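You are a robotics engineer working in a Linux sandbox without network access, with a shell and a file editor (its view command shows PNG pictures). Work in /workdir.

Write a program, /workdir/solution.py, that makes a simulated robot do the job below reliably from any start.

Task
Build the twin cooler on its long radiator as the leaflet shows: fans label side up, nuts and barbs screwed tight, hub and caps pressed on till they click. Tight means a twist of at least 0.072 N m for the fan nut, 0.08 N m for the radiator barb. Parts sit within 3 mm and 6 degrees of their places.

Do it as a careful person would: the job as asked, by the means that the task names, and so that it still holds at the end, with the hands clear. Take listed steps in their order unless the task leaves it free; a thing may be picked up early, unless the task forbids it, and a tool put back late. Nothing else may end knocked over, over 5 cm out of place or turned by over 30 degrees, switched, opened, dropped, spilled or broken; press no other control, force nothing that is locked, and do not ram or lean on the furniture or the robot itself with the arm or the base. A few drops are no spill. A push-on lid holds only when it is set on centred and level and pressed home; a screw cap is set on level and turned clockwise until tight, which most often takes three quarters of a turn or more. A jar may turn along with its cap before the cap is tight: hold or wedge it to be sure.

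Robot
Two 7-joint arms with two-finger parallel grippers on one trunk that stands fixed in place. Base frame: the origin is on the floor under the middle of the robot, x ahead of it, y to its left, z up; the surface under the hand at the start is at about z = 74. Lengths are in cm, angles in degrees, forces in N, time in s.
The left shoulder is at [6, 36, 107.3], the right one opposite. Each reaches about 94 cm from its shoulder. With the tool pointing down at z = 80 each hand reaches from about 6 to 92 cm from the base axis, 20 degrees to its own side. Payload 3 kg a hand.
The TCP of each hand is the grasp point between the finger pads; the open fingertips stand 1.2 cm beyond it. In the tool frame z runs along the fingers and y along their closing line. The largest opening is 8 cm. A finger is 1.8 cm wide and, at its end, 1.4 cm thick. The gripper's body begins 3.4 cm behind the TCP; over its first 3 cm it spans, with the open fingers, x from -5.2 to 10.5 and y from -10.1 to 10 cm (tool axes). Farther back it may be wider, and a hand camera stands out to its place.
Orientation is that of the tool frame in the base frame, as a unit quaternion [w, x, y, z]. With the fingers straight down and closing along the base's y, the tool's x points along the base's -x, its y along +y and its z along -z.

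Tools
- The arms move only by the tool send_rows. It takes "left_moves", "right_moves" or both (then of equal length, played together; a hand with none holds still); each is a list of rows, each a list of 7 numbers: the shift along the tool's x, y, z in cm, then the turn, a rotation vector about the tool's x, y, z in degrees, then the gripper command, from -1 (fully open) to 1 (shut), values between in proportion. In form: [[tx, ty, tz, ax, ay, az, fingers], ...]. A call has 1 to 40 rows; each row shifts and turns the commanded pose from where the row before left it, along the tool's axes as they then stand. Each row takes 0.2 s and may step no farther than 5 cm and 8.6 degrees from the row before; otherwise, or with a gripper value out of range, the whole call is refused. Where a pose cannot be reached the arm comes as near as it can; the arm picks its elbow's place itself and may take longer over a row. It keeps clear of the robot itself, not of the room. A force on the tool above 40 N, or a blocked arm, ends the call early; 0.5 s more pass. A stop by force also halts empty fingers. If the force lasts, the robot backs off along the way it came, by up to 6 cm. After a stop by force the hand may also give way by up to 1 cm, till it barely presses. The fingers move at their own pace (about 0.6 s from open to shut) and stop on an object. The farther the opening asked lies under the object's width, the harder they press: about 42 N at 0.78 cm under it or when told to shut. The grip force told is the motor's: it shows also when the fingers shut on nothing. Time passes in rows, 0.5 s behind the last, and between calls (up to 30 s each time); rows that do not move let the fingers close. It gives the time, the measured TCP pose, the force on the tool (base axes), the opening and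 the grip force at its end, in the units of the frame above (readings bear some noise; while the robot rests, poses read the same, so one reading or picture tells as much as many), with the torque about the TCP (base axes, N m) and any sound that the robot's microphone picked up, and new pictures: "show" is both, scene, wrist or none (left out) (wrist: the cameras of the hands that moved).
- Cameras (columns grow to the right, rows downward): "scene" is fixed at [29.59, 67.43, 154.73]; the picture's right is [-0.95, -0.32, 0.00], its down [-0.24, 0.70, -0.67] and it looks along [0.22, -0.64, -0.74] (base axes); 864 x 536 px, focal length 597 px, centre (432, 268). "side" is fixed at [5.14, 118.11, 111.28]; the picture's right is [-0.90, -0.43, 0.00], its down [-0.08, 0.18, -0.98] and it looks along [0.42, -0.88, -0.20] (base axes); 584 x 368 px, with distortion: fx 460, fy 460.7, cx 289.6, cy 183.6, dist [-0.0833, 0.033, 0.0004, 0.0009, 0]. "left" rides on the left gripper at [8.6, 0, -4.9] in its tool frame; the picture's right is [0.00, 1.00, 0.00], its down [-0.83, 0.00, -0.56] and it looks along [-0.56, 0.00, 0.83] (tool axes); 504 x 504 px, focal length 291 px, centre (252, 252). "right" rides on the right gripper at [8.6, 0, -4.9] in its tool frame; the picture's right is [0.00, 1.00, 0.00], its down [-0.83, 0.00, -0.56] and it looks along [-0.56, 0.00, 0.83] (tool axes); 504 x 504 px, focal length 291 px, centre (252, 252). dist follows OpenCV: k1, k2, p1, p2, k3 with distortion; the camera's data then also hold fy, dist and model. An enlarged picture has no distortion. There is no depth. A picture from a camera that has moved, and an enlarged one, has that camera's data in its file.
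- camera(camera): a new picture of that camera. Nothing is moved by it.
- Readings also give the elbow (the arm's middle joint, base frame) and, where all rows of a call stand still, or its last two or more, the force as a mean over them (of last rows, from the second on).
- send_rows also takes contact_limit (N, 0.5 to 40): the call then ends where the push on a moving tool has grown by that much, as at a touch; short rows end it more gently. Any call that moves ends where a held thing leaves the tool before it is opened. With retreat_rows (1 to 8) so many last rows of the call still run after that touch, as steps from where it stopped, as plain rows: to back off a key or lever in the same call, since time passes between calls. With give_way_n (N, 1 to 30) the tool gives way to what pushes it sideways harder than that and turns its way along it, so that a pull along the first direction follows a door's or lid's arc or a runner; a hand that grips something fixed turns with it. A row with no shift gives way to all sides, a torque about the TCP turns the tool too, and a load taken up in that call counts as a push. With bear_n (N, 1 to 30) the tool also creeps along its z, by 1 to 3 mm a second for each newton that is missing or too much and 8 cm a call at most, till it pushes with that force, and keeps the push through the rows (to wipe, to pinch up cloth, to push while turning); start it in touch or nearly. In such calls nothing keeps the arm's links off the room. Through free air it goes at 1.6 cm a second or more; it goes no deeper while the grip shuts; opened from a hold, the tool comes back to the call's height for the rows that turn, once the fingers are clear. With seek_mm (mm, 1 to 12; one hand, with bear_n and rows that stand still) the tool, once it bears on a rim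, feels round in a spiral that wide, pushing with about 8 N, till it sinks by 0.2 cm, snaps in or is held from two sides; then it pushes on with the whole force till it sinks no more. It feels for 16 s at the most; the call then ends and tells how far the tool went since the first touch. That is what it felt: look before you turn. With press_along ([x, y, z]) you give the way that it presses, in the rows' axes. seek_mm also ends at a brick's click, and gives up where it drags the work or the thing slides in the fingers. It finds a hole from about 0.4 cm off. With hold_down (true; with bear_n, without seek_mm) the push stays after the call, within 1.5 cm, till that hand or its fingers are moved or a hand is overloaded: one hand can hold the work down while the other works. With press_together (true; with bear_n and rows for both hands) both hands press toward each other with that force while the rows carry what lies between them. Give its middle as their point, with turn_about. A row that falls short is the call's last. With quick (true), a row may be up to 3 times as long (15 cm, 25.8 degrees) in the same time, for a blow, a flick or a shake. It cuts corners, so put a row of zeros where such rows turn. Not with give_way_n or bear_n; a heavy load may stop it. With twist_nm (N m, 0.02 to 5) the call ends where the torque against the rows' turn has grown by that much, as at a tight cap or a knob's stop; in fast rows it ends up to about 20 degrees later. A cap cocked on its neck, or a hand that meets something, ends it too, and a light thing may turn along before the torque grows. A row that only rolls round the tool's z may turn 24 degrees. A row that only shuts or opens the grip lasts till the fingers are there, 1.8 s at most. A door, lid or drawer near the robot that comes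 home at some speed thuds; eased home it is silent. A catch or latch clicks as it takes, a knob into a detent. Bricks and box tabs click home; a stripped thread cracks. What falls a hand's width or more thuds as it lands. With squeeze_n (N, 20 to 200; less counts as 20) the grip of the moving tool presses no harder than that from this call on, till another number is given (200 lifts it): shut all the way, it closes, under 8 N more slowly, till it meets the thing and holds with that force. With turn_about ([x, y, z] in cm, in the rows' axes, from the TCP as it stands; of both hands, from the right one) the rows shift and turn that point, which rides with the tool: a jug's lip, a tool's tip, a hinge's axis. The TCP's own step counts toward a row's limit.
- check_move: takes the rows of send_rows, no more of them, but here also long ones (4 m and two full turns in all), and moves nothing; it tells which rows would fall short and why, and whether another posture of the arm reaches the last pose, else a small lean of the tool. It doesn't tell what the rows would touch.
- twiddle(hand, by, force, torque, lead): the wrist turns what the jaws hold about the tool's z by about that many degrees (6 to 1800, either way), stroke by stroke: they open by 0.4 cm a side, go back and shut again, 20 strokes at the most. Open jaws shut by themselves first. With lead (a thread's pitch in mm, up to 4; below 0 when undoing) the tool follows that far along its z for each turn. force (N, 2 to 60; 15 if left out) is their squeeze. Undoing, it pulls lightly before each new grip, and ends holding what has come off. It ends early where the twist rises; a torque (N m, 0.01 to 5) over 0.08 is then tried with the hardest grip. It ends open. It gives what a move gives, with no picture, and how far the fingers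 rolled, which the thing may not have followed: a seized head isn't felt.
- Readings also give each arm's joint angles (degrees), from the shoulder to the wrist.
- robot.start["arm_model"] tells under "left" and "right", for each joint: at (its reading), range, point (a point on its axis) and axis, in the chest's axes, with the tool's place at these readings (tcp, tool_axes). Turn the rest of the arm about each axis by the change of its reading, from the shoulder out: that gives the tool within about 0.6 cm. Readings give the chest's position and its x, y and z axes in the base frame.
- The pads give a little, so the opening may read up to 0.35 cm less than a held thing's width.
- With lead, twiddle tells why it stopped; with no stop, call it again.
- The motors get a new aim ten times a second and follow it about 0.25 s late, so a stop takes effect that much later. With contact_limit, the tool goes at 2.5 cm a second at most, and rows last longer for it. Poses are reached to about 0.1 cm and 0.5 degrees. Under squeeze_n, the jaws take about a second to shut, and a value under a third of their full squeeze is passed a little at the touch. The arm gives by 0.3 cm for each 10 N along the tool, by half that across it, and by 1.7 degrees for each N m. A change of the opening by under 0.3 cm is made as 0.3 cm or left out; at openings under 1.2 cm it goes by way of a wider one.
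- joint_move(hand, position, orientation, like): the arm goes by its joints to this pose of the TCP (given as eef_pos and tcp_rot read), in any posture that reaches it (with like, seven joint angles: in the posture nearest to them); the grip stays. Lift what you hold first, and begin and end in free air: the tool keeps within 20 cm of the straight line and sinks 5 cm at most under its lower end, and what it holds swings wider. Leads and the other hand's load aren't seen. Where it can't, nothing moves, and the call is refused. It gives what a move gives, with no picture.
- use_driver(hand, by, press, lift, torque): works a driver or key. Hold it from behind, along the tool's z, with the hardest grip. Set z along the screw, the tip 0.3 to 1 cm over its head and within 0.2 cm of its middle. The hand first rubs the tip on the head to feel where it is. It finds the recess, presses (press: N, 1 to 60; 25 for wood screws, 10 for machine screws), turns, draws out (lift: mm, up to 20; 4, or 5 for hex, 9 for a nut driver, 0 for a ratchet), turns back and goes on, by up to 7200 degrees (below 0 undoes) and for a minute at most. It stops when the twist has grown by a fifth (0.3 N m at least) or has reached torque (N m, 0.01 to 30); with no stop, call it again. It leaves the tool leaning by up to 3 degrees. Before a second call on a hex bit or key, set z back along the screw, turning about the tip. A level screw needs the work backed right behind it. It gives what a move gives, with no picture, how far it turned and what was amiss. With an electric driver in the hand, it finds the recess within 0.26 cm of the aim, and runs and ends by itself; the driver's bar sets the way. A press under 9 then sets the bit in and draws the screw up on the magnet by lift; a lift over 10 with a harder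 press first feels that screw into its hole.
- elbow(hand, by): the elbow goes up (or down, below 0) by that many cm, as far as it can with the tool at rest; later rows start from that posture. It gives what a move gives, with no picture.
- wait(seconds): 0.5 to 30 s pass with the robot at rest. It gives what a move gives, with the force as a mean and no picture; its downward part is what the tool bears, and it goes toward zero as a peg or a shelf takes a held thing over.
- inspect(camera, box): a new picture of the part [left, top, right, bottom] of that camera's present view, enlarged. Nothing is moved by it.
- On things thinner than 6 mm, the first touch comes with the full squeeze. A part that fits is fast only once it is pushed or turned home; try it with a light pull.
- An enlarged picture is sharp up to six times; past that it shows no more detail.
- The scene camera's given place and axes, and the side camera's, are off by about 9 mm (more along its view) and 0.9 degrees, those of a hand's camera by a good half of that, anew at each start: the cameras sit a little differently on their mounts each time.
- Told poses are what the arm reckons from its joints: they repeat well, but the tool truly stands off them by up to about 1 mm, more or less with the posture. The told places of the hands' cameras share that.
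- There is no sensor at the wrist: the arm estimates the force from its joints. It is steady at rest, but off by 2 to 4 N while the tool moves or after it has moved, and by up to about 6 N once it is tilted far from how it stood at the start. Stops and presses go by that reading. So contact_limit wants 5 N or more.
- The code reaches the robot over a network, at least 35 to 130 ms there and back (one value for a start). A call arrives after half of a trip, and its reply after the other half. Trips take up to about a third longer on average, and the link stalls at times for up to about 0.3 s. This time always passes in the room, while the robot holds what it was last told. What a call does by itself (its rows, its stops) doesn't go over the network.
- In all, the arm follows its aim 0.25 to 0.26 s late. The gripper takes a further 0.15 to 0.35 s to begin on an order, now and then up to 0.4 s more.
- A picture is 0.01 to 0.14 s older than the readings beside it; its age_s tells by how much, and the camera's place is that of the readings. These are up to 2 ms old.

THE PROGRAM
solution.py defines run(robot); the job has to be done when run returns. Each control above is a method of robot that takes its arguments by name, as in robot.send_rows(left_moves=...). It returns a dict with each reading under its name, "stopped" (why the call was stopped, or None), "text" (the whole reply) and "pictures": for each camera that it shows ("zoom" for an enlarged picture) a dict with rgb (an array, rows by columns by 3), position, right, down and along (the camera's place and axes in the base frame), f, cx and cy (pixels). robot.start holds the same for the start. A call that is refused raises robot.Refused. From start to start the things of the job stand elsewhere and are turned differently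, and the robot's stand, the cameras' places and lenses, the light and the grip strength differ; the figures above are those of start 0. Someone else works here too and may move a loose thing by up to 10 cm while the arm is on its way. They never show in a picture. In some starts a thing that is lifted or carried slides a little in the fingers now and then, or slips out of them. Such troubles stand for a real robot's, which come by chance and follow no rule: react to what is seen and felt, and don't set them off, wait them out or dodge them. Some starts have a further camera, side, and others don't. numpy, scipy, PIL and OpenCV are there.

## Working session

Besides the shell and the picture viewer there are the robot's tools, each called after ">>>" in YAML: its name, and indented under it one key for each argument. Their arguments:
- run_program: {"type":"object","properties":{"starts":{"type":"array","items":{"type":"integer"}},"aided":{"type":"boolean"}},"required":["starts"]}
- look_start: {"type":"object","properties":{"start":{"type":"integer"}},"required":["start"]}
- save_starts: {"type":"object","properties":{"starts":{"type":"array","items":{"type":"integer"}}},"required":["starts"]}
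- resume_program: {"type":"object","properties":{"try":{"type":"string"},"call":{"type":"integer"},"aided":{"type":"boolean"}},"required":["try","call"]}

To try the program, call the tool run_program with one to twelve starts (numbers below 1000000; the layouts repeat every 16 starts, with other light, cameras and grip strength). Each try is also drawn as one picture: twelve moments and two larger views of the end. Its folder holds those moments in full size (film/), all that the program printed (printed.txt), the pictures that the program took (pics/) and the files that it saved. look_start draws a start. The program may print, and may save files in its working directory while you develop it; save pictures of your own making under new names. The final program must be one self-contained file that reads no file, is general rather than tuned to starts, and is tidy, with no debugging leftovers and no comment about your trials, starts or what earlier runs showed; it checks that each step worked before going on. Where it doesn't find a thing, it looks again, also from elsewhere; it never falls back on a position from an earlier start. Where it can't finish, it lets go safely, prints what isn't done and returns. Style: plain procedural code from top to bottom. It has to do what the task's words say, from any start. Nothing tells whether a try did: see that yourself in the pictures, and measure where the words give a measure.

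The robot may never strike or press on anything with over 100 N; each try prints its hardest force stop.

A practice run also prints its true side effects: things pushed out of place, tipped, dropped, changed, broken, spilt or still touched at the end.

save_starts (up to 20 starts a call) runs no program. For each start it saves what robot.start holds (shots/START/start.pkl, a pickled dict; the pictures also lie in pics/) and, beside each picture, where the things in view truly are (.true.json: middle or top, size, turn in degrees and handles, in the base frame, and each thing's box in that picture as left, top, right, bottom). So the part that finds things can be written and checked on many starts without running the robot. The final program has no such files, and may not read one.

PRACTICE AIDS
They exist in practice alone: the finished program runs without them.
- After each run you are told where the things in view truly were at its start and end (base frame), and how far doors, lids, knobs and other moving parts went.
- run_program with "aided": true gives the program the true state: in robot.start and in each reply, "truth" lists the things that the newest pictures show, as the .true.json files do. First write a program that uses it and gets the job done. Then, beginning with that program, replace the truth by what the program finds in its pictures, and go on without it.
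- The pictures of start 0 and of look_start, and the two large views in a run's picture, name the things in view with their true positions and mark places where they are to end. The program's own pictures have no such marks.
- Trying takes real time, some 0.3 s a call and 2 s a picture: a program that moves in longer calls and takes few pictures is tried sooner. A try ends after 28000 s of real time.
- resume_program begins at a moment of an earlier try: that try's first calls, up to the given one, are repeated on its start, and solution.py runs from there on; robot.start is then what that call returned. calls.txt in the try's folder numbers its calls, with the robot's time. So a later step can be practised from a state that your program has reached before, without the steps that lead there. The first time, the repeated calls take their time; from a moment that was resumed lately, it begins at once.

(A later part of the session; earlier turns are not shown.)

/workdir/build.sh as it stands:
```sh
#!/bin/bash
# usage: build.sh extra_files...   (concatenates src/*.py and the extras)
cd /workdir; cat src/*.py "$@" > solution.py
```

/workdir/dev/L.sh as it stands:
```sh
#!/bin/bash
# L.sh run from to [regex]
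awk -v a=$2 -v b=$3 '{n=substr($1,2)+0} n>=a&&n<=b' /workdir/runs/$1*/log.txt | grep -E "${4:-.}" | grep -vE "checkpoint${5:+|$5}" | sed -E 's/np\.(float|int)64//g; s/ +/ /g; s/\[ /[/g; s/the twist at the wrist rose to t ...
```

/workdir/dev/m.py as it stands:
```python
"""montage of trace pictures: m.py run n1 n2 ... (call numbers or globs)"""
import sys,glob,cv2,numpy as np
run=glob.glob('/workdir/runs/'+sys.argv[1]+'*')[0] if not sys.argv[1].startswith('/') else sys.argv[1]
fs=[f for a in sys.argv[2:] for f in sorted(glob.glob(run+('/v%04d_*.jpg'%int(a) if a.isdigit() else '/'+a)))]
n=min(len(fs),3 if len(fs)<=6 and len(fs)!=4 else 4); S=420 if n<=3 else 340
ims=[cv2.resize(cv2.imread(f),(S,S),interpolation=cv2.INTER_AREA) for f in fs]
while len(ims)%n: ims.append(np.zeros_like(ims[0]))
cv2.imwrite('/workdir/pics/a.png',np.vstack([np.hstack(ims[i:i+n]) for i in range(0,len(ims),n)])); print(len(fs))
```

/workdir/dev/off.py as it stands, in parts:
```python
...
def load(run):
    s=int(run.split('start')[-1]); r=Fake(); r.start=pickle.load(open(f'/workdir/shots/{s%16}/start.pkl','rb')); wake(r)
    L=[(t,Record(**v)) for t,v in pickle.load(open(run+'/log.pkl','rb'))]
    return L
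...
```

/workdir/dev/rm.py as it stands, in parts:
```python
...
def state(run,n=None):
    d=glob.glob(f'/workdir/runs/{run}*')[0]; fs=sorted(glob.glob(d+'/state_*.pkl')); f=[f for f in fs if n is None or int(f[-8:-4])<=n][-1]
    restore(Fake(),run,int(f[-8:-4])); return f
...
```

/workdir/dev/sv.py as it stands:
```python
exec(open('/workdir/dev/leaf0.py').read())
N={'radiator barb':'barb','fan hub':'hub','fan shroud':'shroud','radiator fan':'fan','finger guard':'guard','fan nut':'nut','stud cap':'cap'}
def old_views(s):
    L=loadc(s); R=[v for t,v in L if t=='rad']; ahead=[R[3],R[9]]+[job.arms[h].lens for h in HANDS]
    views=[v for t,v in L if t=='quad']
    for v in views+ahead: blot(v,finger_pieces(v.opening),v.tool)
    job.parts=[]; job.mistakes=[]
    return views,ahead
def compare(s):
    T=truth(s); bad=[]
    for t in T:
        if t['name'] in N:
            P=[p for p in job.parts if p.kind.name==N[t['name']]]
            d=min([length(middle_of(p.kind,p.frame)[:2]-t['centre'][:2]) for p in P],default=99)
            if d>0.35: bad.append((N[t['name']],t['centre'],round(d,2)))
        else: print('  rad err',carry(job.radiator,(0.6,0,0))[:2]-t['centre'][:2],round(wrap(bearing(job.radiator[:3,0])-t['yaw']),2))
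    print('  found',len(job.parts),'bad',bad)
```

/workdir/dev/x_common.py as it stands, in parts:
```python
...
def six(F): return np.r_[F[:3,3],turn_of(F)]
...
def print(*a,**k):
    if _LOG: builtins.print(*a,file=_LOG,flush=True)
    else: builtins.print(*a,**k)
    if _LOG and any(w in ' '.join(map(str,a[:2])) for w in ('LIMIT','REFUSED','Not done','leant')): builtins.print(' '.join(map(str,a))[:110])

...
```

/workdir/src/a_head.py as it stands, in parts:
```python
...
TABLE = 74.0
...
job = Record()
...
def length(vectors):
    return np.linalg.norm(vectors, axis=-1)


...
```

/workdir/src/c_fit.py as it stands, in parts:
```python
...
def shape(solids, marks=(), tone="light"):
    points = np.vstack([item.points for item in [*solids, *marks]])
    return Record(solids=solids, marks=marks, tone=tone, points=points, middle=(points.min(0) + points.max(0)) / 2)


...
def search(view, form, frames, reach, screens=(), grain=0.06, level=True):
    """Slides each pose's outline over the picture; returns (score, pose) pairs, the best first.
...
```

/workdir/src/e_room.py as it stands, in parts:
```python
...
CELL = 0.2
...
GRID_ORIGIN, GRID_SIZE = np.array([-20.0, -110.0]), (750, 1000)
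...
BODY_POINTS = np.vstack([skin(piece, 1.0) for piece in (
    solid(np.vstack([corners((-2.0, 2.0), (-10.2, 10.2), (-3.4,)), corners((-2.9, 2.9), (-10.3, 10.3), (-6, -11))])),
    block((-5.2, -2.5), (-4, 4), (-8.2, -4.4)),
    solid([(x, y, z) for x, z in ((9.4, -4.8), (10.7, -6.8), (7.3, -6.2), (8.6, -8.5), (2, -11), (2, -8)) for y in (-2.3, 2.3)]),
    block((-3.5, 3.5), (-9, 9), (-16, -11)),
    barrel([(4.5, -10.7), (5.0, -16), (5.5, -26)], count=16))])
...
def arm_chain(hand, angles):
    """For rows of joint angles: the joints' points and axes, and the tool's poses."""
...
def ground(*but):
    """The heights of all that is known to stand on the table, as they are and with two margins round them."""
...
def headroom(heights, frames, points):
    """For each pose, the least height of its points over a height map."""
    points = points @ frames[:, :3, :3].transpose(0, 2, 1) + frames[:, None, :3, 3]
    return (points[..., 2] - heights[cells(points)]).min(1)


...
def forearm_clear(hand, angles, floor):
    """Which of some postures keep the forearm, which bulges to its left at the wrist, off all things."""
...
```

```bash
cd /workdir; f(){ W=150 dev/L.sh 024_start$1 $2 $3 'set on|sought|pressed|radiator|SETB|way|grip|fitted|HARD|NOT' ; echo; }; f 132 338 362; f 132 490 520; f 132 590 618; f 132 690 718; f 132 915 940; f 132 1280 1346
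```

```text
[340] grip hub 0.86 [0.02 -0.00 -0.01 -0.21 -0.08 -0.07] 0.36
[345] radiator 5 0.5 [0.08 -0.05 -0.01 0.01 -0.09 0.00] 73.93
[345] way left [64.91 5.74 78.50 -179.83 0.16 0.00] 10
[347] grip hub 0.85 [0.01 0.00 -0.00 0.18 0.24 -0.00] 0.12
[351] radiator 4 0.49 [-0.01 0.02 -0.02 -0.04 0.18 -0.05] 73.90
[353] set on hub 0.69 False [-2.6, 1.3, 0.3]
[354] sought 0.17 [-0.17 0.37 0.17 -0.49 0.35 0.23] ['the left tool went since the first touch: [-0.26, 0.38, -0.48]']
[356] grip hub 0.82 [-0.00 0.00 -0.04 0.14 0.08 0.31] 0.19
[356] pressed True 0.11 [-0.5, -0.2, 2.3]

[493] grip fan 0.42 [0.04 0.00 0.05 0.00 -0.00 -0.09] 0.20
[498] radiator 5 0.54 [0.08 -0.01 0.10 0.00 -0.58 -0.02] 74.04
[498] way left [64.66 -1.43 80.65 -89.57 0.23 0.01] 10
[504] grip fan 0.50 [-0.02 0.02 -0.06 0.08 -0.19 0.28 ] 0.72
[509] radiator 5 0.54 [-0.01 0.01 -0.01 -0.00 0.03 0.00] 74.03
[511] set on fan 3.03 False [0.0, 1.0, -1.3]
[512] NOT ARRIVED left [0.11 0.39 3.08 0.00 -0.32 -0.40] [-3.0, 6.2, 7.5] ['time: 860.6', "left joints allow a turn about the tool's z of: [170.0, -20
[512] sought -0.05 [0.41 0.16 -0.05 0.29 -0.28 -0.18] ['the left tool went since the first touch: [0.33, 0.17, 0.0]']
[517] radiator 3 0.65 [0.02 -0.02 -0.07 0.01 0.53 0.22] 73.95
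[518] fitted fan 0.75 [0.00 0.01 -0.03 -0.03 0.26 0.36]

[593] grip guard 0.32 [-0.01 -0.01 0.12 -0.08 0.11 -0.17] 0.23
[598] radiator 5 0.56 [0.05 -0.03 -0.01 -0.04 -0.55 -0. ] 73.96
[598] way right [65.07 -1.26 82.34 135.06 -0.10 0.03] 30
[604] grip guard 0.31 [-0.01 0.01 0. 0.01 0.06 -0.40] 0.25
[609] radiator 5 0.58 [-0.00 -0.00 0.03 0.00 0.43 0.04] 74.0
[611] set on guard 0.77 False [0.3, -0.1, 2.7]
[612] NOT ARRIVED right [0.07 0.16 0.9 -1.21 -0.23 2.51] [0.7, 0.2, 2.8] ['time: 950.7', "right joints allow a turn about the tool's z of: [250.0, -13
[612] sought -0.12 [-0.06 -0.09 -0.12 -2.58 -0.03 1.29] ['the right tool went since the first touch: [-0.11, -0.14, -0.92]', 'stopped in row 1 (right 
[617] radiator 3 0.70 [-0.10 0.05 -0.01 -0.01 0.00 0.02] 73.98
[618] fitted guard 0.63 [0.05 0.07 0.03 0.57 0.00 0.19]

[690] grip nut 0.78 [-0.00 0.00 0.00 0.53 0.02 -0.12] 0.43
[695] radiator 5 0.66 [0.12 0.00 -0.04 -0.03 -0.14 -0.11 ] 73.95
[695] way left [59.69 3.91 82.39 -94.81 -0.44 -0.14] 130
[697] grip nut 0.83 [0.00 -0.00 -0.00 -0.42 -0.01 -0.17 ] 0.56
[702] radiator 5 0.50 [0.05 0.04 -0.10 0.27 -0.18 0.03] 73.85
[704] set on nut 0.63 False [-1.0, 1.3, -0.3]
[705] sought 0.57 [0.07 -0.20 0.57 -0.90 0.21 0.20] ['the left tool went since the first touch: [0.04, -0.22, -0.04]']

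[919] radiator 5 0.36 [-0.32 -0.03 -0.08 -0.40 0.08 -0.29] 73.89
[919] way right [70.35 -18.79 82.46 42.54 -0.19 -0.10] 130
[921] grip nut 0.86 [0. 0.00 -0.00 0.07 0.02 -0.03] 0.43
[926] radiator 5 0.38 [0.00 -0. 0.01 0.20 0.43 0.27] 73.90
[928] set on nut 0.84 False [0.0, -1.0, 0.5]
[929] sought 0.51 [-0.23 -0.70 0.51 -0.61 -0.19 -0.04] ['the right tool went since the first touch: [-0.3, -0.75, -0.35]']

[1294] HARD send_rows stopped in row 1 (right hand): the force on the tool passed its limit at 40 N (the readings are from after the stop); th L [-28.
[1294] NOT ARRIVED right [0.03 -0.00 -0.04 0.00 -0.15 0.09] [1.5, 2.8, 1.3] ['time: 2588.7', "right joints allow a turn about the tool's z of: [270.0,
[1297] grip cap 0.72 [-0.05 -0.00 -0.06 -0.3 -0.53 -0.42] 90.52
[1303] grip cap 0.89 [0.00 -0.01 -0.00 -0.58 0.28 -0.00] 12.02
[1326] grip cap 0.88 [0.03 0. -0.02 0.34 0.59 -0.25] 0.68
[1330] grip cap 0.57 [0.16 0.00 -0.07 0.13 -2.06 0.34 ] 2.2
[1335] radiator 5 0.33 [-0.3 -0.39 -0.12 0.05 0.00 1.10] 73.91
[1335] way right [69.97 -9.03 82.50 88.90 -0.57 0.37] 10
[1337] grip cap 0.82 [-0.12 -0.00 0.06 -0.08 1.07 -0.40] 0.87
[1339] radiator 2 0.41 [-0.25 -0.06 0.07 -0.03 -0.00 0.89] 73.99
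[1341] set on cap 1.07 False [1.3, -0.4, 1.5]
[1342] NOT ARRIVED right [0.27 -0.32 0.99 0.40 -0.40 0.16] [-0.6, 0.5, 3.4] ['time: 2649.6', "right joints allow a turn about the tool's z of: [210.0,
[1342] sought 0.08 [0.35 -0.32 0.08 -0.19 -0.01 -0.32] ['the right tool went since the first touch: [0.29, -0.32, -0.92]', 'heard: snap', 'stops so fa
```

```bash
cd /workdir; python3 dev/m.py 024_start132 347 351 504 509 921 926 1337 1339
```

```text
8
```

View /workdir/pics/a.png

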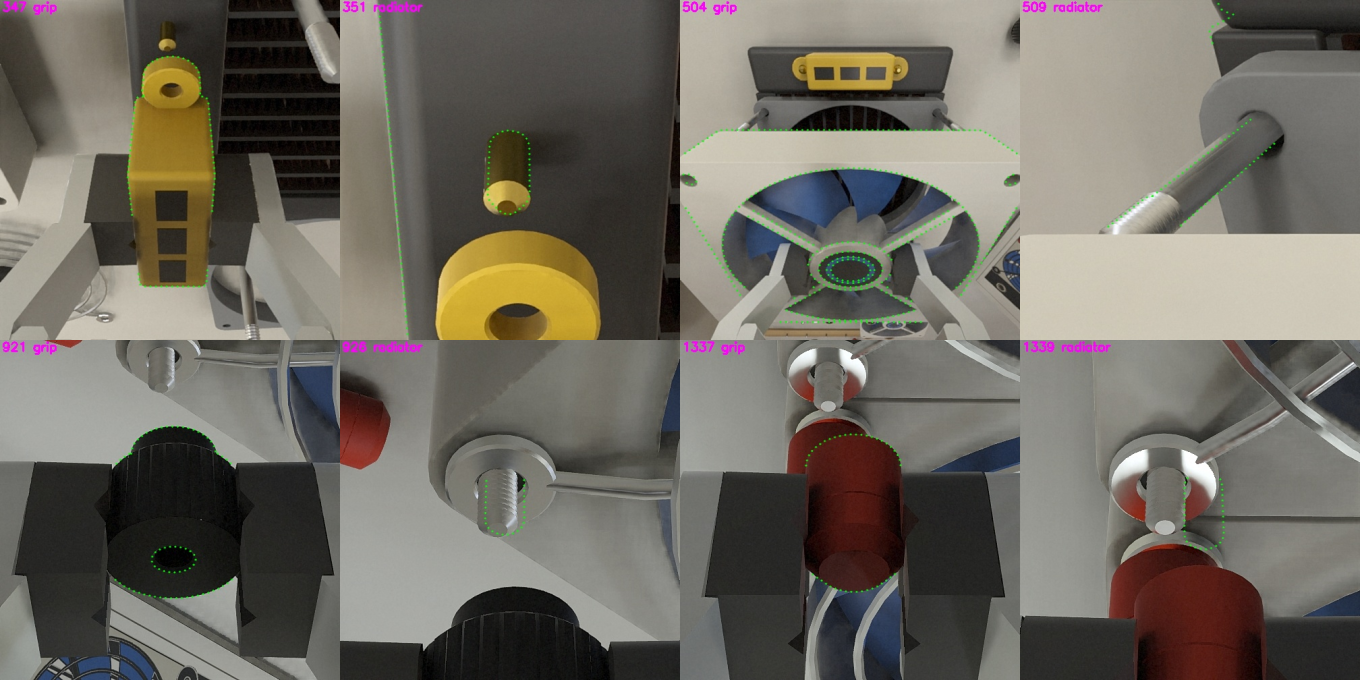

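```bash
cd /workdir; f(){ W=${4:-170} dev/L.sh 024_start$1 $2 $3 . 'cand|ends|TRUE|twiddle'; echo; }; f 133 1720 1745 330; f 130 1078 1090; f 132 1285 1297 400; f 140 150 158; sed -n 153,158p runs/024_start140/calls.txt; for s in 129 130 132 133 137 140; do W=100 dev/L.sh 024_start$s 0 3000 'pressed|set on (cap|hub)' | tr '\n' ' ' | sed 's/\[[^]]*,[^]]*\]//g'; echo; done
```

```text
[1720] set on cap 1.45 False [-1.9, 0.3, 2.7]
[1722] grip cap 0.88 [-0.03 -0.00 -0.00 -0.39 2.00 0.08] 2.19
[1726] radiator 4 0.42 [0.07 -0.06 0.06 0.01 0.00 1.43 ] 74.07
[1728] set on cap 0.97 False [-0.6, 0.3, 2.0]
[1729] NOT ARRIVED right [-0.12 -0.24 1.26 -0.81 0.13 -0.13] [-0.1, 0.4, 5.2] ['time: 3113.0', "right joints allow a turn about the tool's z of: [220.0, -170.0]", 'the right tool went since the first touch: [0.2, 0.2, -1.24]', 'stopped in row 1 (right hand): it sank and bears again, or is held from two sides; the commanded pose 
[1729] sought -0.27 [0.27 0.33 -0.27 0.2 0.21 0.91] ['the right tool went since the first touch: [0.2, 0.2, -1.24]', 'stopped in row 1 (right hand): it sank and bears again, or is held from two sides; the commanded pose is now the measured one']
[1731] grip cap 0.50 [-0.07 -0.01 0.02 -1.20 1.05 -0.10] 1.61
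[1731] pressed False -0.34 [-7.5, -3.0, 22.7]
[1733] grip cap 0.49 [-0.06 -0.00 0.02 -0.44 1.25 -0.33] 2.74
[1733] pressed False -0.36 [-7.3, -3.0, 22.6]
[1735] grip cap 0.51 [-0.08 -0.01 0.03 -0.87 0.75 0.24] 3.89
[1735] pressed False -0.39 [-7.1, -2.7, 22.5]

[1078] radiator 3 0.44 [0.06 0.11 -0.02 -0.08 -0.12 1. ] 74.01
[1078] way right [44.47 -2.14 82.52 124.63 -0.48 -0.36] 70
[1080] grip cap 0.88 [-0.00 0.00 0.00 0.09 0.11 -0.05] 0.22
[1083] radiator 3 0.54 [-0.01 -0.02 0.02 -0.01 0.01 -0.00] 74.03
[1085] set on cap 0.43 False [1.4, 1.2, 1.1]
[1087] grip cap 0.18 [0.11 0.08 0.89 1.80 -1.10 -0.10] 2.29
[1087] pressed True -1.13 [2.1, 0.0, 1.0]

[1288] study cap 0.61 0.10 [48.23 -37.17 74.55] 89.93
[1288] study cap 0.61 0.10 [48.23 -37.17 74.55] 89.93
[1288] plan cap ['left', 'right'] right ('right', 'turn', (1), (4.69))
[1292] hover turn [47.47 -38.51 75.52 60.31 -31. 0. ] 0.79 [0.00 0.01 0.04 0.23 0.06 3.29]
[1294] HARD send_rows stopped in row 1 (right hand): the force on the tool passed its limit at 40 N (the readings are from after the stop); th L [-28.6 -61.2 -0.8 159.1 -0.7 82.2 1.2] R [-9.6 23.4 3. 144.1 90.8 27.3 -154.9]
[1294] NOT ARRIVED right [0.03 -0.00 -0.04 0.00 -0.15 0.09] [1.5, 2.8, 1.3] ['time: 2588.7', "right joints allow a turn about the tool's z of: [270.0, -50.0]", 'stops so far: 1, the hardest at 40 N', 'stopped in row 1 (right hand): the force on the tool passed its limit at 40 N (the readings are from after the stop); the commanded pose is now the measured one']
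[1295] shut 1.07 1.2 [-0.02 -0.04 0.01]
[1297] grip cap 0.72 [-0.05 -0.00 -0.06 -0.3 -0.53 -0.42] 90.52

[153] study barb 0.57 0.20 [65.23 -63.14 74.94] 89.97
[153] study barb 0.57 0.20 [65.23 -63.14 74.94] 89.97
[153] plan barb ['right'] right ('right', 'shift', (2), (8.02))
[157] SETBACK the right hand was stopped on its way

153 289.1 s inspect
154 293.2 s send_rows
155 296.7 s joint_move
156 299.6 s joint_move
157 302.4 s send_rows
158 302.5 s camera
[355] set on hub 0.04 True  [1159] set on cap 0.15 True  [1161] pressed True 0.10  [1254] set on cap 0.49 False  [1256] pressed True 0.28  [1258] pressed True 0.32  [1260] pressed True 0.33  [1381] set on cap 0.04 True  [1469] set on cap 0.00 True  
[330] set on hub 0.17 False  [332] pressed True 0.07  [1085] set on cap 0.43 False  [1087] pressed True -1.13  [1192] set on cap 0.10 True  [1280] set on cap 0.03 True  [1368] set on cap 0.06 True  
[353] set on hub 0.69 False  [356] pressed True 0.11  [1066] set on cap 0.08 True  [1157] set on cap 0.49 False  [1159] pressed True -0.20  [1250] set on cap 0.05 True  [1341] set on cap 1.07 False  
[342] set on hub 0.02 True  [1104] set on cap 0.15 True  [1106] pressed True 0.07  [1175] set on cap 0.08 True  [1236] set on cap 0.42 False  [1238] pressed True -0.02  [1412] set on cap 1.19 False  [1420] set on cap 1.46 False  [1428] set on cap 1.47 False  [1434] set on cap 1.56 False  [1477] set on cap 1.49 False  [1483] set on cap 1.49 False  [1534] set on cap 1.41 False  [1540] set on cap 1.55 False  [1546] set on cap 1.58 False  [1552] set on cap 1.61 False  [1592] set on cap 1.34 False  [1598] set on cap 1.43 False  [1604] set on cap 1.38 False  [1610] set on cap 1.28 False  [1653] set on cap 1.50 False  [1659] set on cap 1.48 False  [1665] set on cap 1.47 False  [1671] set on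 cap 1.58 False  [1714] set on cap 1.50 False  [1720] set on cap 1.45 False  [1728] set on cap 0.97 False  [1731] pressed False -0.34  [1733] pressed False -0.36  [1735] pressed False -0.39  
[389] set on hub 0.17 False  [391] pressed True 0.05  [1056] set on cap 0.04 True  [1122] set on cap 0.73 False  [1184] set on cap 0.02 True  [1278] set on cap 0.17 True  [1280] pressed True 0.10  
[376] set on hub 0.08 True  [1169] set on cap 0.49 False  [1171] pressed True 0.09  [1238] set on cap 0.16 True  [1240] pressed True 0.09  [1301] set on cap 0.04 True  [1391] set on cap 0.02 True  
```

```bash
cd /workdir; for s in 129 130 132 133 137 139 140 141; do echo "== $s"; grep -E "twiddle|way " runs/024_start$s/log.txt | python3 -c "
import sys,re,numpy as np
cur=None
def out():
    if cur and cur[1]:
        A=np.array(cur[1]); print(cur[0],'n',len(A),'max xy %.2f'%np.hypot(A[:,0],A[:,1]).max(),'last',A[-2:,:2].round(2).tolist(),'turns %.2f'%cur[2])
for l in sys.stdin:
    m=re.search(r'\[([^\]]*)\] *\S*$',l)
    if ' way ' in l: out(); v=np.array(m[1].split(),float); cur=[l.split()[0]+l.split()[2]+str(v[[0,1,3]].round().tolist()),[],0]
    else: cur[1].append(np.array(m[1].split(),float)); cur[2]=float(l.split()[2])
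out()"; done
```

```text
== 129
[138]right[63.0, -27.0, 13.0] n 12 max xy 0.14 last [[-0.06, 0.07], [0.04, -0.01]] turns 2.96
[258]right[68.0, -27.0, 109.0] n 11 max xy 0.10 last [[0.07, -0.06], [0.0, 0.01]] turns 2.94
[785]left[60.0, -2.0, -38.0] n 17 max xy 0.26 last [[-0.03, -0.01], [-0.06, 0.04]] turns 6.03
[857]right[71.0, -2.0, 200.0] n 16 max xy 0.25 last [[0.11, -0.02], [0.02, 0.02]] turns 6.17
[927]right[60.0, -24.0, 184.0] n 16 max xy 0.13 last [[0.06, -0.07], [0.01, -0.02]] turns 6.01
[1024]right[70.0, -24.0, 166.0] n 16 max xy 0.13 last [[0.04, 0.01], [0.06, 0.05]] turns 6.08
== 130
[111]right[47.0, -17.0, 191.0] n 11 max xy 0.11 last [[0.03, -0.06], [-0.08, 0.02]] turns 2.93
[231]right[52.0, -17.0, 112.0] n 12 max xy 0.22 last [[-0.03, -0.04], [0.03, -0.04]] turns 3.12
[696]left[45.0, 8.0, -102.0] n 21 max xy 0.21 last [[0.0, -0.11], [0.02, 0.07]] turns 6.43
[802]right[55.0, 8.0, 67.0] n 20 max xy 0.07 last [[-0.01, -0.0], [-0.0, 0.01]] turns 6.11
[877]left[44.0, -14.0, -117.0] n 20 max xy 0.11 last [[-0.0, -0.02], [-0.03, -0.04]] turns 6.26
[980]right[55.0, -14.0, 196.0] n 17 max xy 0.12 last [[-0.01, 0.0], [0.03, 0.03]] turns 6.59
== 132
[136]right[62.0, -22.0, 190.0] n 11 max xy 0.13 last [[0.02, -0.03], [0.03, -0.01]] turns 2.96
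[256]right[68.0, -22.0, 110.0] n 11 max xy 0.14 last [[0.01, -0.0], [0.05, -0.04]] turns 2.95
[695]left[60.0, 4.0, -95.0] n 20 max xy 0.92 last [[0.03, 0.27], [0.05, 0.05]] turns 6.26
[773]left[70.0, 4.0, -91.0] n 20 max xy 0.43 last [[-0.03, -0.08], [-0.04, -0.08]] turns 6.06
[850]left[60.0, -19.0, -6.0] n 16 max xy 0.15 last [[-0.09, 0.12], [-0.0, -0.03]] turns 6.14
[919]right[70.0, -19.0, 43.0] n 20 max xy 0.31 last [[-0.07, -0.06], [0.03, 0.04]] turns 6.19
== 133
[132]right[55.0, -28.0, 189.0] n 11 max xy 0.07 last [[0.01, 0.02], [0.01, 0.04]] turns 2.93
[245]right[60.0, -28.0, 112.0] n 11 max xy 0.10 last [[-0.02, -0.08], [0.06, 0.05]] turns 2.93
== 137
[148]left[75.0, 10.0, 1.0] n 11 max xy 0.10 last [[-0.01, 0.02], [-0.02, -0.0]] turns 2.93
[265]right[69.0, 11.0, 103.0] n 11 max xy 0.05 last [[0.03, 0.03], [0.03, 0.03]] turns 2.93
[725]right[75.0, -15.0, 47.0] n 18 max xy 0.28 last [[0.02, 0.0], [0.01, 0.06]] turns 5.84
[795]left[64.0, -14.0, -107.0] n 21 max xy 0.27 last [[-0.07, 0.08], [0.01, -0.01]] turns 6.18
[883]left[77.0, 7.0, 29.0] n 16 max xy 0.28 last [[-0.08, -0.0], [0.08, 0.01]] turns 6.21
[951]right[67.0, 8.0, 70.0] n 18 max xy 0.27 last [[-0.02, -0.11], [-0.02, -0.04]] turns 6.04
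== 139
[154]right[61.0, -16.0, 192.0] n 11 max xy 0.11 last [[0.09, -0.06], [-0.0, -0.06]] turns 3.01
[243]right[67.0, -16.0, 110.0] n 11 max xy 0.14 last [[0.07, -0.09], [-0.03, -0.02]] turns 3.01
[677]left[60.0, 10.0, 59.0] n 16 max xy 0.31 last [[0.11, 0.05], [-0.06, -0.1]] turns 6.18
== 140
[112]right[59.0, -37.0, 12.0] n 11 max xy 0.18 last [[-0.1, 0.06], [0.02, -0.0]] turns 2.93
[278]right[64.0, -37.0, 108.0] n 11 max xy 0.15 last [[-0.08, -0.03], [0.03, -0.04]] turns 2.96
[819]right[56.0, -12.0, 187.0] n 17 max xy 0.09 last [[0.05, 0.0], [0.06, -0.01]] turns 6.13
[890]right[66.0, -12.0, 43.0] n 20 max xy 0.08 last [[0.04, -0.04], [0.0, -0.05]] turns 6.09
[964]right[56.0, -34.0, 172.0] n 16 max xy 0.14 last [[-0.02, -0.01], [0.03, -0.06]] turns 6.07
[1062]right[67.0, -34.0, 172.0] n 16 max xy 0.15 last [[0.05, -0.06], [0.03, 0.02]] turns 6.01
== 141
[140]right[60.0, -16.0, 191.0] n 10 max xy 0.10 last [[-0.02, -0.04], [0.0, -0.0]] turns 2.94
[259]right[65.0, -17.0, 107.0] n 11 max xy 0.12 last [[-0.04, -0.03], [-0.05, 0.02]] turns 2.97
[695]left[59.0, 9.0, -90.0] n 20 max xy 0.09 last [[-0.03, 0.02], [-0.0, -0.03]] turns 6.04
[772]left[70.0, 9.0, 27.0] n 16 max xy 0.12 last [[0.01, -0.03], [0.02, -0.01]] turns 6.02
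[867]right[58.0, -13.0, 153.0] n 16 max xy 0.15 last [[0.05, -0.14], [-0.02, -0.02]] turns 6.17Traceback (most recent call last):
  File "<string>", line 9, in <module>
    if ' way ' in l: out(); v=np.array(m[1].split(),float); cur=[l.split()[0]+l.split()[2]+str(v[[0,1,3]].round().tolist()),[],0]
                                       ~^^^
TypeError: 'NoneType' object is not subscriptable
Traceback (most recent call last):
  File "<string>", line 9, in <module>
    if ' way ' in l: out(); v=np.array(m[1].split(),float); cur=[l.split()[0]+l.split()[2]+str(v[[0,1,3]].round().tolist()),[],0]
                                       ~^^^
TypeError: 'NoneType' object is not subscriptable
Traceback (most recent call last):
  File "<string>", line 9, in <module>
    if ' way ' in l: out(); v=np.array(m[1].split(),float); cur=[l.split()[0]+l.split()[2]+str(v[[0,1,3]].round().tolist()),[],0]
                                       ~^^^
TypeError: 'NoneType' object is not subscriptable
```

```bash
cd /workdir; W=120 dev/L.sh 024_start132 704 746 'twiddle|radiator'; W=120 dev/L.sh 024_start129 790 830 'twiddle|radiator';  W=120 dev/L.sh 024_start132 770 783 'radiator'; W=120 dev/L.sh 024_start129 850 865 'radiator'; python3 - <<'EOF'
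import json,glob
d='/workdir/runs/024_start139/pics/'
fs=sorted(glob.glob(d+'*scene*')); print(fs[:12])
EOF
```

```text
[706] twiddle 0.33 None 2 [-0.81 0.44 0.25 -120.21 0.64 0.51] 2.61
[708] twiddle 0.66 None 2 [-0.10 0.27 0.32 -119.99 -0.14 -0.07] 2.62
[710] twiddle 1.0 None 2 [-0.05 0.25 0.35 -119.99 0. 0. ] 2.82
[712] twiddle 1.33 None 2 [-0.00 0.28 0.32 -119.84 -0.03 -0.10] 2.82
[714] twiddle 1.66 None 2 [-0.05 0.25 0.35 -120.10 0.03 0.10] 2.62
[716] twiddle 2.0 None 2 [-0.08 0.24 0.41 -119.84 -0.14 -0.07] 2.82
[718] twiddle 2.33 None 2 [-0.04 0.14 0.27 -120.10 0.07 -0.14] 2.83
[720] twiddle 2.66 None 2 [-0.13 0.21 0.29 -119.99 -0.18 0.17] 2.82
[722] twiddle 3.0 None 2 [-0.07 0.22 0.31 -119.88 0.32 0.25] 2.83
[724] twiddle 3.33 None 2 [-0.06 0.19 0.23 -120.21 -0.07 -0.21] 2.62
[726] twiddle 3.66 None 2 [-0.04 0.20 0.16 -119.99 0. 0. ] 2.82
[728] twiddle 4.0 None 2 [-0.05 0.19 0.17 -119.84 0.07 -0.14] 2.82
[730] twiddle 4.33 None 2 [-0.08 0.19 0.25 -119.84 -0. -0. ] 2.62
[732] twiddle 4.66 None 2 [-0.05 0.15 0.11 -120.21 -0.32 0.10] 2.82
[734] twiddle 5.0 None 2 [-0.10 0.19 0.10 -119.84 0.10 -0.03] 2.83
[736] twiddle 5.33 None 2 [-0.04 0.15 0.10 -120.35 0.03 0.10] 2.82
[738] twiddle 5.66 None 2 [-0.09 0.44 0.11 -119.73 0.10 -0.03] 2.62
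[740] twiddle 6.0 None 3 [0.06 0.30 0.11 -79.43 0.11 0.00] 2.85
[742] twiddle 6.22 TQ 3 [0.02 0.27 0.11 -104.16 0.11 -0.01] 2.83
[744] twiddle 6.26 TQ 2 [0.04 0.05 0.16 -19.16 0.09 0.06] 2.82
[792] radiator 5 0.59 [0.01 0.02 0.00 0.01 -0.03 0.03] 73.90
[795] twiddle 0.41 None 2 [-0.08 0.00 0.46 -150.16 0.13 0.22 ] 2.79
[797] twiddle 0.83 None 2 [-0.10 -0.00 0.43 -150.05 -0.13 -0.22 ] 2.61
[799] twiddle 1.25 None 2 [-0.19 0.05 0.43 -149.82 0.12 0.10] 2.82
[801] twiddle 1.66 None 2 [-0.07 -0.01 0.24 -149.94 0.22 -0.13] 2.82
[803] twiddle 2.08 None 2 [-0.03 0.06 0.24 -149.93 -0.44 0.14] 2.64
[805] twiddle 2.5 None 2 [-0.09 0.04 0.16 -149.94 0.12 0.10] 2.82
[807] twiddle 2.91 None 2 [-0.11 0.05 0.17 -149.94 -0.11 0.00] 2.82
[809] twiddle 3.33 None 2 [-0.14 0.11 0.14 -150.28 0.33 -0.14 ] 2.64
[811] twiddle 3.75 None 2 [-0.22 0.13 0.20 -150.05 -0.24 -0.21] 2.82
[813] twiddle 4.16 None 2 [-0.18 0.06 0.17 -149.93 -0.21 0.24] 2.82
[815] twiddle 4.58 None 2 [-0.15 0.07 0.13 -149.82 0.34 -0.02] 2.61
[817] twiddle 5.0 None 2 [-0.14 0.02 0.18 -149.94 -0.11 0.00] 2.82
[819] twiddle 5.41 None 3 [-0.05 0.04 0.01 -90.24 0.31 0.14] 2.82
[821] twiddle 5.65 TQ 3 [-0.00 0.09 0.00 -87.78 -0. 0. ] 2.64
[823] twiddle 5.86 TQ 2 [-0.04 0.03 -0.02 -45.19 -0.26 0.39] 2.64
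[825] twiddle 5.99 TQ 2 [-0.02 -0.00 0.07 -7.58 0.40 0.07] 2.61
[827] twiddle 6.02 TQ 2 [-0.05 0.04 -0.04 -12.60 -0.10 0.04] 2.73
[773] radiator 5 0.48 [-0.26 0.12 0.06 -0.18 0.2 -0.13] 73.92
[780] radiator 5 0.52 [0.01 -0.03 -0.07 -0.21 0.07 0.04] 73.84
[857] radiator 5 0.60 [0.02 0.01 0.07 0.13 -0.21 0.07] 73.97
[864] radiator 5 0.65 [0.01 0.01 -0.01 0.02 0.01 -0.04] 73.96
['/workdir/runs/024_start139/pics/000_scene.json', '/workdir/runs/024_start139/pics/000_scene.png', '/workdir/runs/024_start139/pics/070_scene.json', '/workdir/runs/024_start139/pics/070_scene.png', '/workdir/runs/024_start139/pics/1037_scene.json', '/workdir/runs/024_start139/pics/1037_scene.png', '/workdir/runs/024_start139/pics/1076_scene.json', '/workdir/runs/024_start139/pics/1076_scene.png', '/workdir/runs/024_start139/pics/1115_scene.json', '/workdir/runs/024_start139/pics/1115_scene.png', '/workdir/runs/024_start139/pics/1154_scene.json', '/workdir/runs/024_start139/pics/1154_scene.png']
```

```bash
cd /workdir; python3 - <<'EOF'
import cv2,json,numpy as np
d='/workdir/runs/024_start139/'
c=json.load(open(d+'pics/1037_scene.json')); 
R=np.array([c['right'],c['down'],c['along']]); p=R@(np.array([64,2,79])-c['position']); u,v=p[:2]/p[2]*c['f']+[c['cx'],c['cy']]; print(u,v)
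ims=[cv2.imread(d+f) for f in ('film/06_885s.png','film/07_1090s.png','pics/1037_scene.png')]
print([i.shape for i in ims])
out=[]
for i in ims:
    k=i.shape[1]/864; x,y=int(u*k),int(v*k); h=int(110*k)
    out.append(cv2.resize(i[y-h:y+h,x-h:x+h],(520,520),interpolation=cv2.INTER_CUBIC))
cv2.imwrite('pics/a.png',np.hstack(out))
EOF
```

```text
417.3821605979603 282.5586682215943
[(400, 640, 3), (400, 640, 3), (536, 864, 3)]
```

View /workdir/pics/a.png

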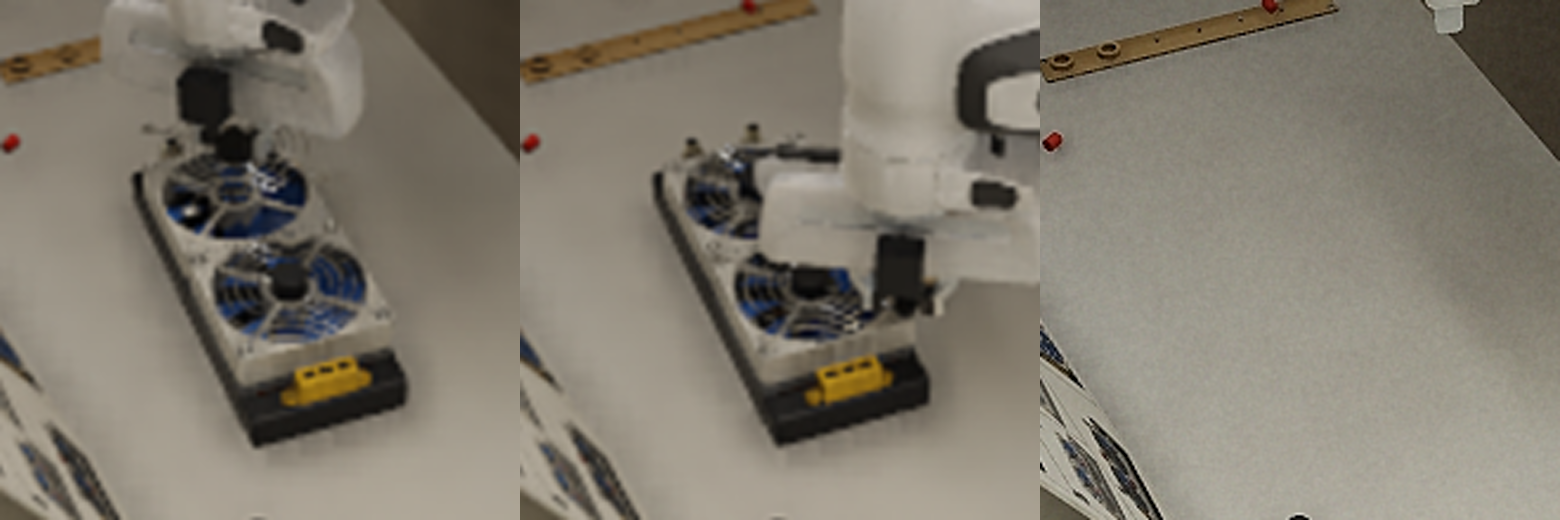

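```bash
cd /workdir; cat > dev/e5.py <<'EOF'
def run(robot):
    print(robot.start['text'][:1500])
    for c in ('right','scene'):
        cv2.imwrite(f'x_{c}.png',robot.camera(camera=c)['pictures'][c]['rgb'][...,::-1])
EOF
./build.sh dev/e5.py; cat > /tmp/a.py <<'EOF'
exec(open('/workdir/dev/rm.py').read())
print(state('024_start130',1116))
floor=ground()
for A in ([49.1,72.8,-1.6,54.6,-45.8,23.3,-112.7],):
    A=np.array([A]); points,axes,tools=arm_chain('left',A); print(points[0].round(1), axes[0].round(2), tools[0,:3,3])
    line = points[:, 4, None] + np.linspace(0,1,9)[:, None] * (points[:, 3] - points[:, 4])[:, None]
    bulge = line + 6 * np.sign(job.arms['left'].model.axis[5, 1]) * axes[:, 5, None]
    I=np.argwhere(floor.bare>TABLE+3); P=np.column_stack([I*CELL+GRID_ORIGIN,floor.bare[tuple(I.T)]])
    for L in (line[0],bulge[0]):
        for p in L: d=length(P-p); print(p.round(1),d.min().round(1),P[d.argmin()].round(1))
    print(forearm_clear('left',A,floor), six(job.radiator), job.arms['left'].model.range)
    print(headroom(floor.wide,tools,BODY_POINTS))
EOF
python3 /tmp/a.py
```

```text
/workdir/runs/024_start130/state_1089.pkl
[[  6.   36.  107.3]
 [  6.   36.  107.3]
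 [ 25.8  13.2 116.6]
 [ 27.5  11.5 108.8]
 [ 51.3 -14.9  92. ]
 [ 51.3 -14.9  92. ]
 [ 57.5 -25.7  86. ]] [[ 0.    0.   -1.  ]
 [ 0.76  0.65  0.  ]
 [-0.63  0.72 -0.3 ]
 [ 0.75  0.66  0.03]
 [-0.54  0.59  0.61]
 [ 0.8   0.12  0.59]
 [-0.6   0.22  0.77]] [ 63.459 -27.938  78.293]
[ 51.3 -14.9  92. ] 10.2 [ 54.4 -14.2  82.3]
[ 48.4 -11.6  94.1] 12.2 [ 49.4 -10.   82. ]
[45.4 -8.3 96.2] 14.6 [48.8 -8.4 82. ]
[42.4 -5.  98.3] 16.4 [44.4 -2.6 82.2]
[ 39.4  -1.7 100.4] 18.8 [44.2 -2.2 82.2]
[ 36.5   1.6 102.5] 22.1 [44.2 -2.2 82.2]
[ 33.5   4.9 104.6] 24.7 [43.6  8.  82.3]
[ 30.5   8.2 106.7] 27.7 [43.6  8.2 82.3]
[ 27.5  11.5 108.8] 31.1 [43.6  8.4 82.3]
[ 56.1 -14.1  95.5] 13.3 [ 56.  -14.2  82.3]
[ 53.2 -10.8  97.6] 15.6 [ 54.8 -13.4  82.3]
[50.2 -7.5 99.7] 17.7 [50.2 -7.8 82. ]
[ 47.2  -4.2 101.8] 19.9 [44.8 -2.4 82.2]
[ 44.2  -0.9 103.9] 21.8 [44.4 -2.  82.2]
[ 41.3   2.4 106. ] 24.4 [44.4 -2.  82.2]
[ 38.3   5.6 108.1] 26.5 [43.6  8.2 82.3]
[ 35.3   8.9 110.2] 29.1 [43.6  8.4 82.3]
[ 32.3  12.2 112.3] 32.3 [43.6  8.4 82.3]
[ True] [ 49.833  -2.939  74.037   0.018   0.015 -89.247] [[-164.  164.]
 [ -99.   99.]
 [-164.  164.]
 [   6.  174.]
 [-164.  164.]
 [ -33.  179.]
 [-209.  119.]]
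[3.621]
```

>>> resume_program:
  try: "024_start139"
  call: 61

```text
start 139: the program ran to its end; ended at 68 s after 2 calls; force stops 0; side effects: none; picture: runs/025_start139/film.png
truly, at the start (base frame, cm): long radiator middle [64.6, -2.4, 77.7], turned -93.0 degrees; fan shroud middle [48.8, 6.2, 74.5], turned 5.0 degrees; radiator fan middle [64.1, 21.7, 75.2], turned -83.0 degrees; finger guard middle [48.2, 21.5, 74.7], turned -79.0 degrees; fan shroud middle [49.8, -11.5, 74.5], turned -86.0 degrees; radiator fan middle [67.1, -27.7, 75.2], turned -86.0 degrees; finger guard middle [50.8, -28.3, 74.7], turned 159.0 degrees; radiator barb middle [56.6, -40.3, 75.4], turned -147.0 degrees; radiator barb middle [81.3, -40.7, 75.0], turned 28.0 degrees; fan hub middle [77.0, 13.3, 74.8], turned 3.0 degrees; fan nut middle [44.1, 32.1, 74.8], turned 93.0 degrees; fan nut middle [74.3, 20.3, 74.8], turned -179.0 degrees; fan nut middle [72.8, 38.4, 74.8], turned 15.0 degrees; fan nut middle [75.6, 27.6, 74.8], turned -150.0 degrees; stud cap middle [60.7, -50.0, 74.6], turned -58.0 degrees; stud cap middle [52.2, -40.6, 75.0], turned 94.0 degrees
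truly, at the end (base frame, cm): long radiator middle [64.6, -2.4, 77.7], turned -93.0 degrees; fan shroud middle [48.8, 6.2, 74.5], turned 5.0 degrees; radiator fan middle [64.1, 21.7, 75.2], turned -83.0 degrees; finger guard middle [48.2, 21.5, 74.7], turned -79.0 degrees; fan shroud middle [49.8, -11.5, 74.5], turned -86.0 degrees; radiator fan middle [67.1, -27.7, 75.2], turned -86.0 degrees; finger guard middle [50.8, -28.3, 74.7], turned 159.0 degrees; radiator barb middle [56.6, -40.3, 75.4], turned -147.0 degrees; radiator barb middle [81.3, -40.7, 75.0], turned 28.0 degrees; fan hub middle [77.0, 13.3, 74.8], turned 3.0 degrees; fan nut middle [44.1, 32.1, 74.8], turned 93.0 degrees; fan nut middle [74.3, 20.3, 74.8], turned -179.0 degrees; fan nut middle [72.8, 38.4, 74.8], turned 15.0 degrees; fan nut middle [75.6, 27.6, 74.8], turned -150.0 degrees; stud cap middle [60.7, -50.0, 74.6], turned -58.0 degrees; stud cap middle [52.2, -40.6, 75.0], turned 94.0 degrees
time: 68.1
left_eef_pos: [26.97, 48.01, 111.97]
left_tcp_rot: [-0.001, -0.256, 0.967, 0.0]
left_ft_force: [0.4, -1.1, 0.1]
left_wrist_torque: [0.24, 0.0, -0.09]
left_width: 7.98
left_gripper_force: 0.1
left_joint angles: [-28.9, -61.4, -0.6, 159.1, -0.6, 82.3, 0.6]
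left_elbow: [-14.91, 24.58, 129.69]
right_eef_pos: [81.46, -42.05, 84.29]
right_tcp_rot: [-0.053, 0.772, -0.63, -0.067]
right_ft_force: [-1.0, 3.4, -1.0]
right_wrist_torque: [0.06, -0.07, -0.13]
right_width: 8.01
right_gripper_force: 0.0
right_joint angles: [-4.9, 56.3, -2.7, 64.7, 13.0, 62.8, -114.3]
right_elbow: [36.7, -39.0, 118.02]
right joints allow a turn about the tool's z of: [240.0, -110.0]
chest position: [0.01, 0.0, 107.29]
chest axes: [[1.0, 0.0, -0.0001], [0.0, 1.0, -0.0001], [0.0001, 0.0001, 1.0]]
stopped in row 1 (right hand): the force on the tool changed by as much as was asked; the commanded pose now lies on the row's line, as far along as the tool got
```

```bash
cd /workdir; python3 - <<'EOF'
import cv2,numpy as np,pickle
s=pickle.load(open('shots/0/start.pkl','rb'))
for h in ('left','right'): print(h,np.round(s['arm_model'][h]['axis'],2).tolist(),s['arm_model'][h]['range'])
a=cv2.imread('start0/pics/000_scene.png'); b=cv2.imread('start0/pics/000_side.png')
b=cv2.resize(b,None,fx=536/368,fy=536/368)
cv2.imwrite('pics/a.png',np.hstack([a,b]))
EOF
```

```text
left [[0.0, 0.0, -1.0], [0.49, 0.87, 0.0], [0.05, -0.03, -1.0], [0.58, 0.82, 0.01], [-0.68, 0.47, 0.56], [0.57, 0.82, 0.0], [0.0, -0.0, 1.0]] [[-164.0, 164.0], [-99.0, 99.0], [-164.0, 164.0], [6.0, 174.0], [-164.0, 164.0], [-33.0, 179.0], [-209.0, 119.0]]
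right [[0.0, 0.0, 1.0], [-0.01, 1.0, 0.0], [-0.48, -0.01, 0.88], [-0.07, 1.0, -0.03], [0.83, 0.04, -0.55], [-0.05, 1.0, 0.0], [-0.0, 0.0, -1.0]] [[-164.0, 164.0], [-99.0, 99.0], [-164.0, 164.0], [6.0, 174.0], [-164.0, 164.0], [-33.0, 179.0], [-209.0, 119.0]]
```

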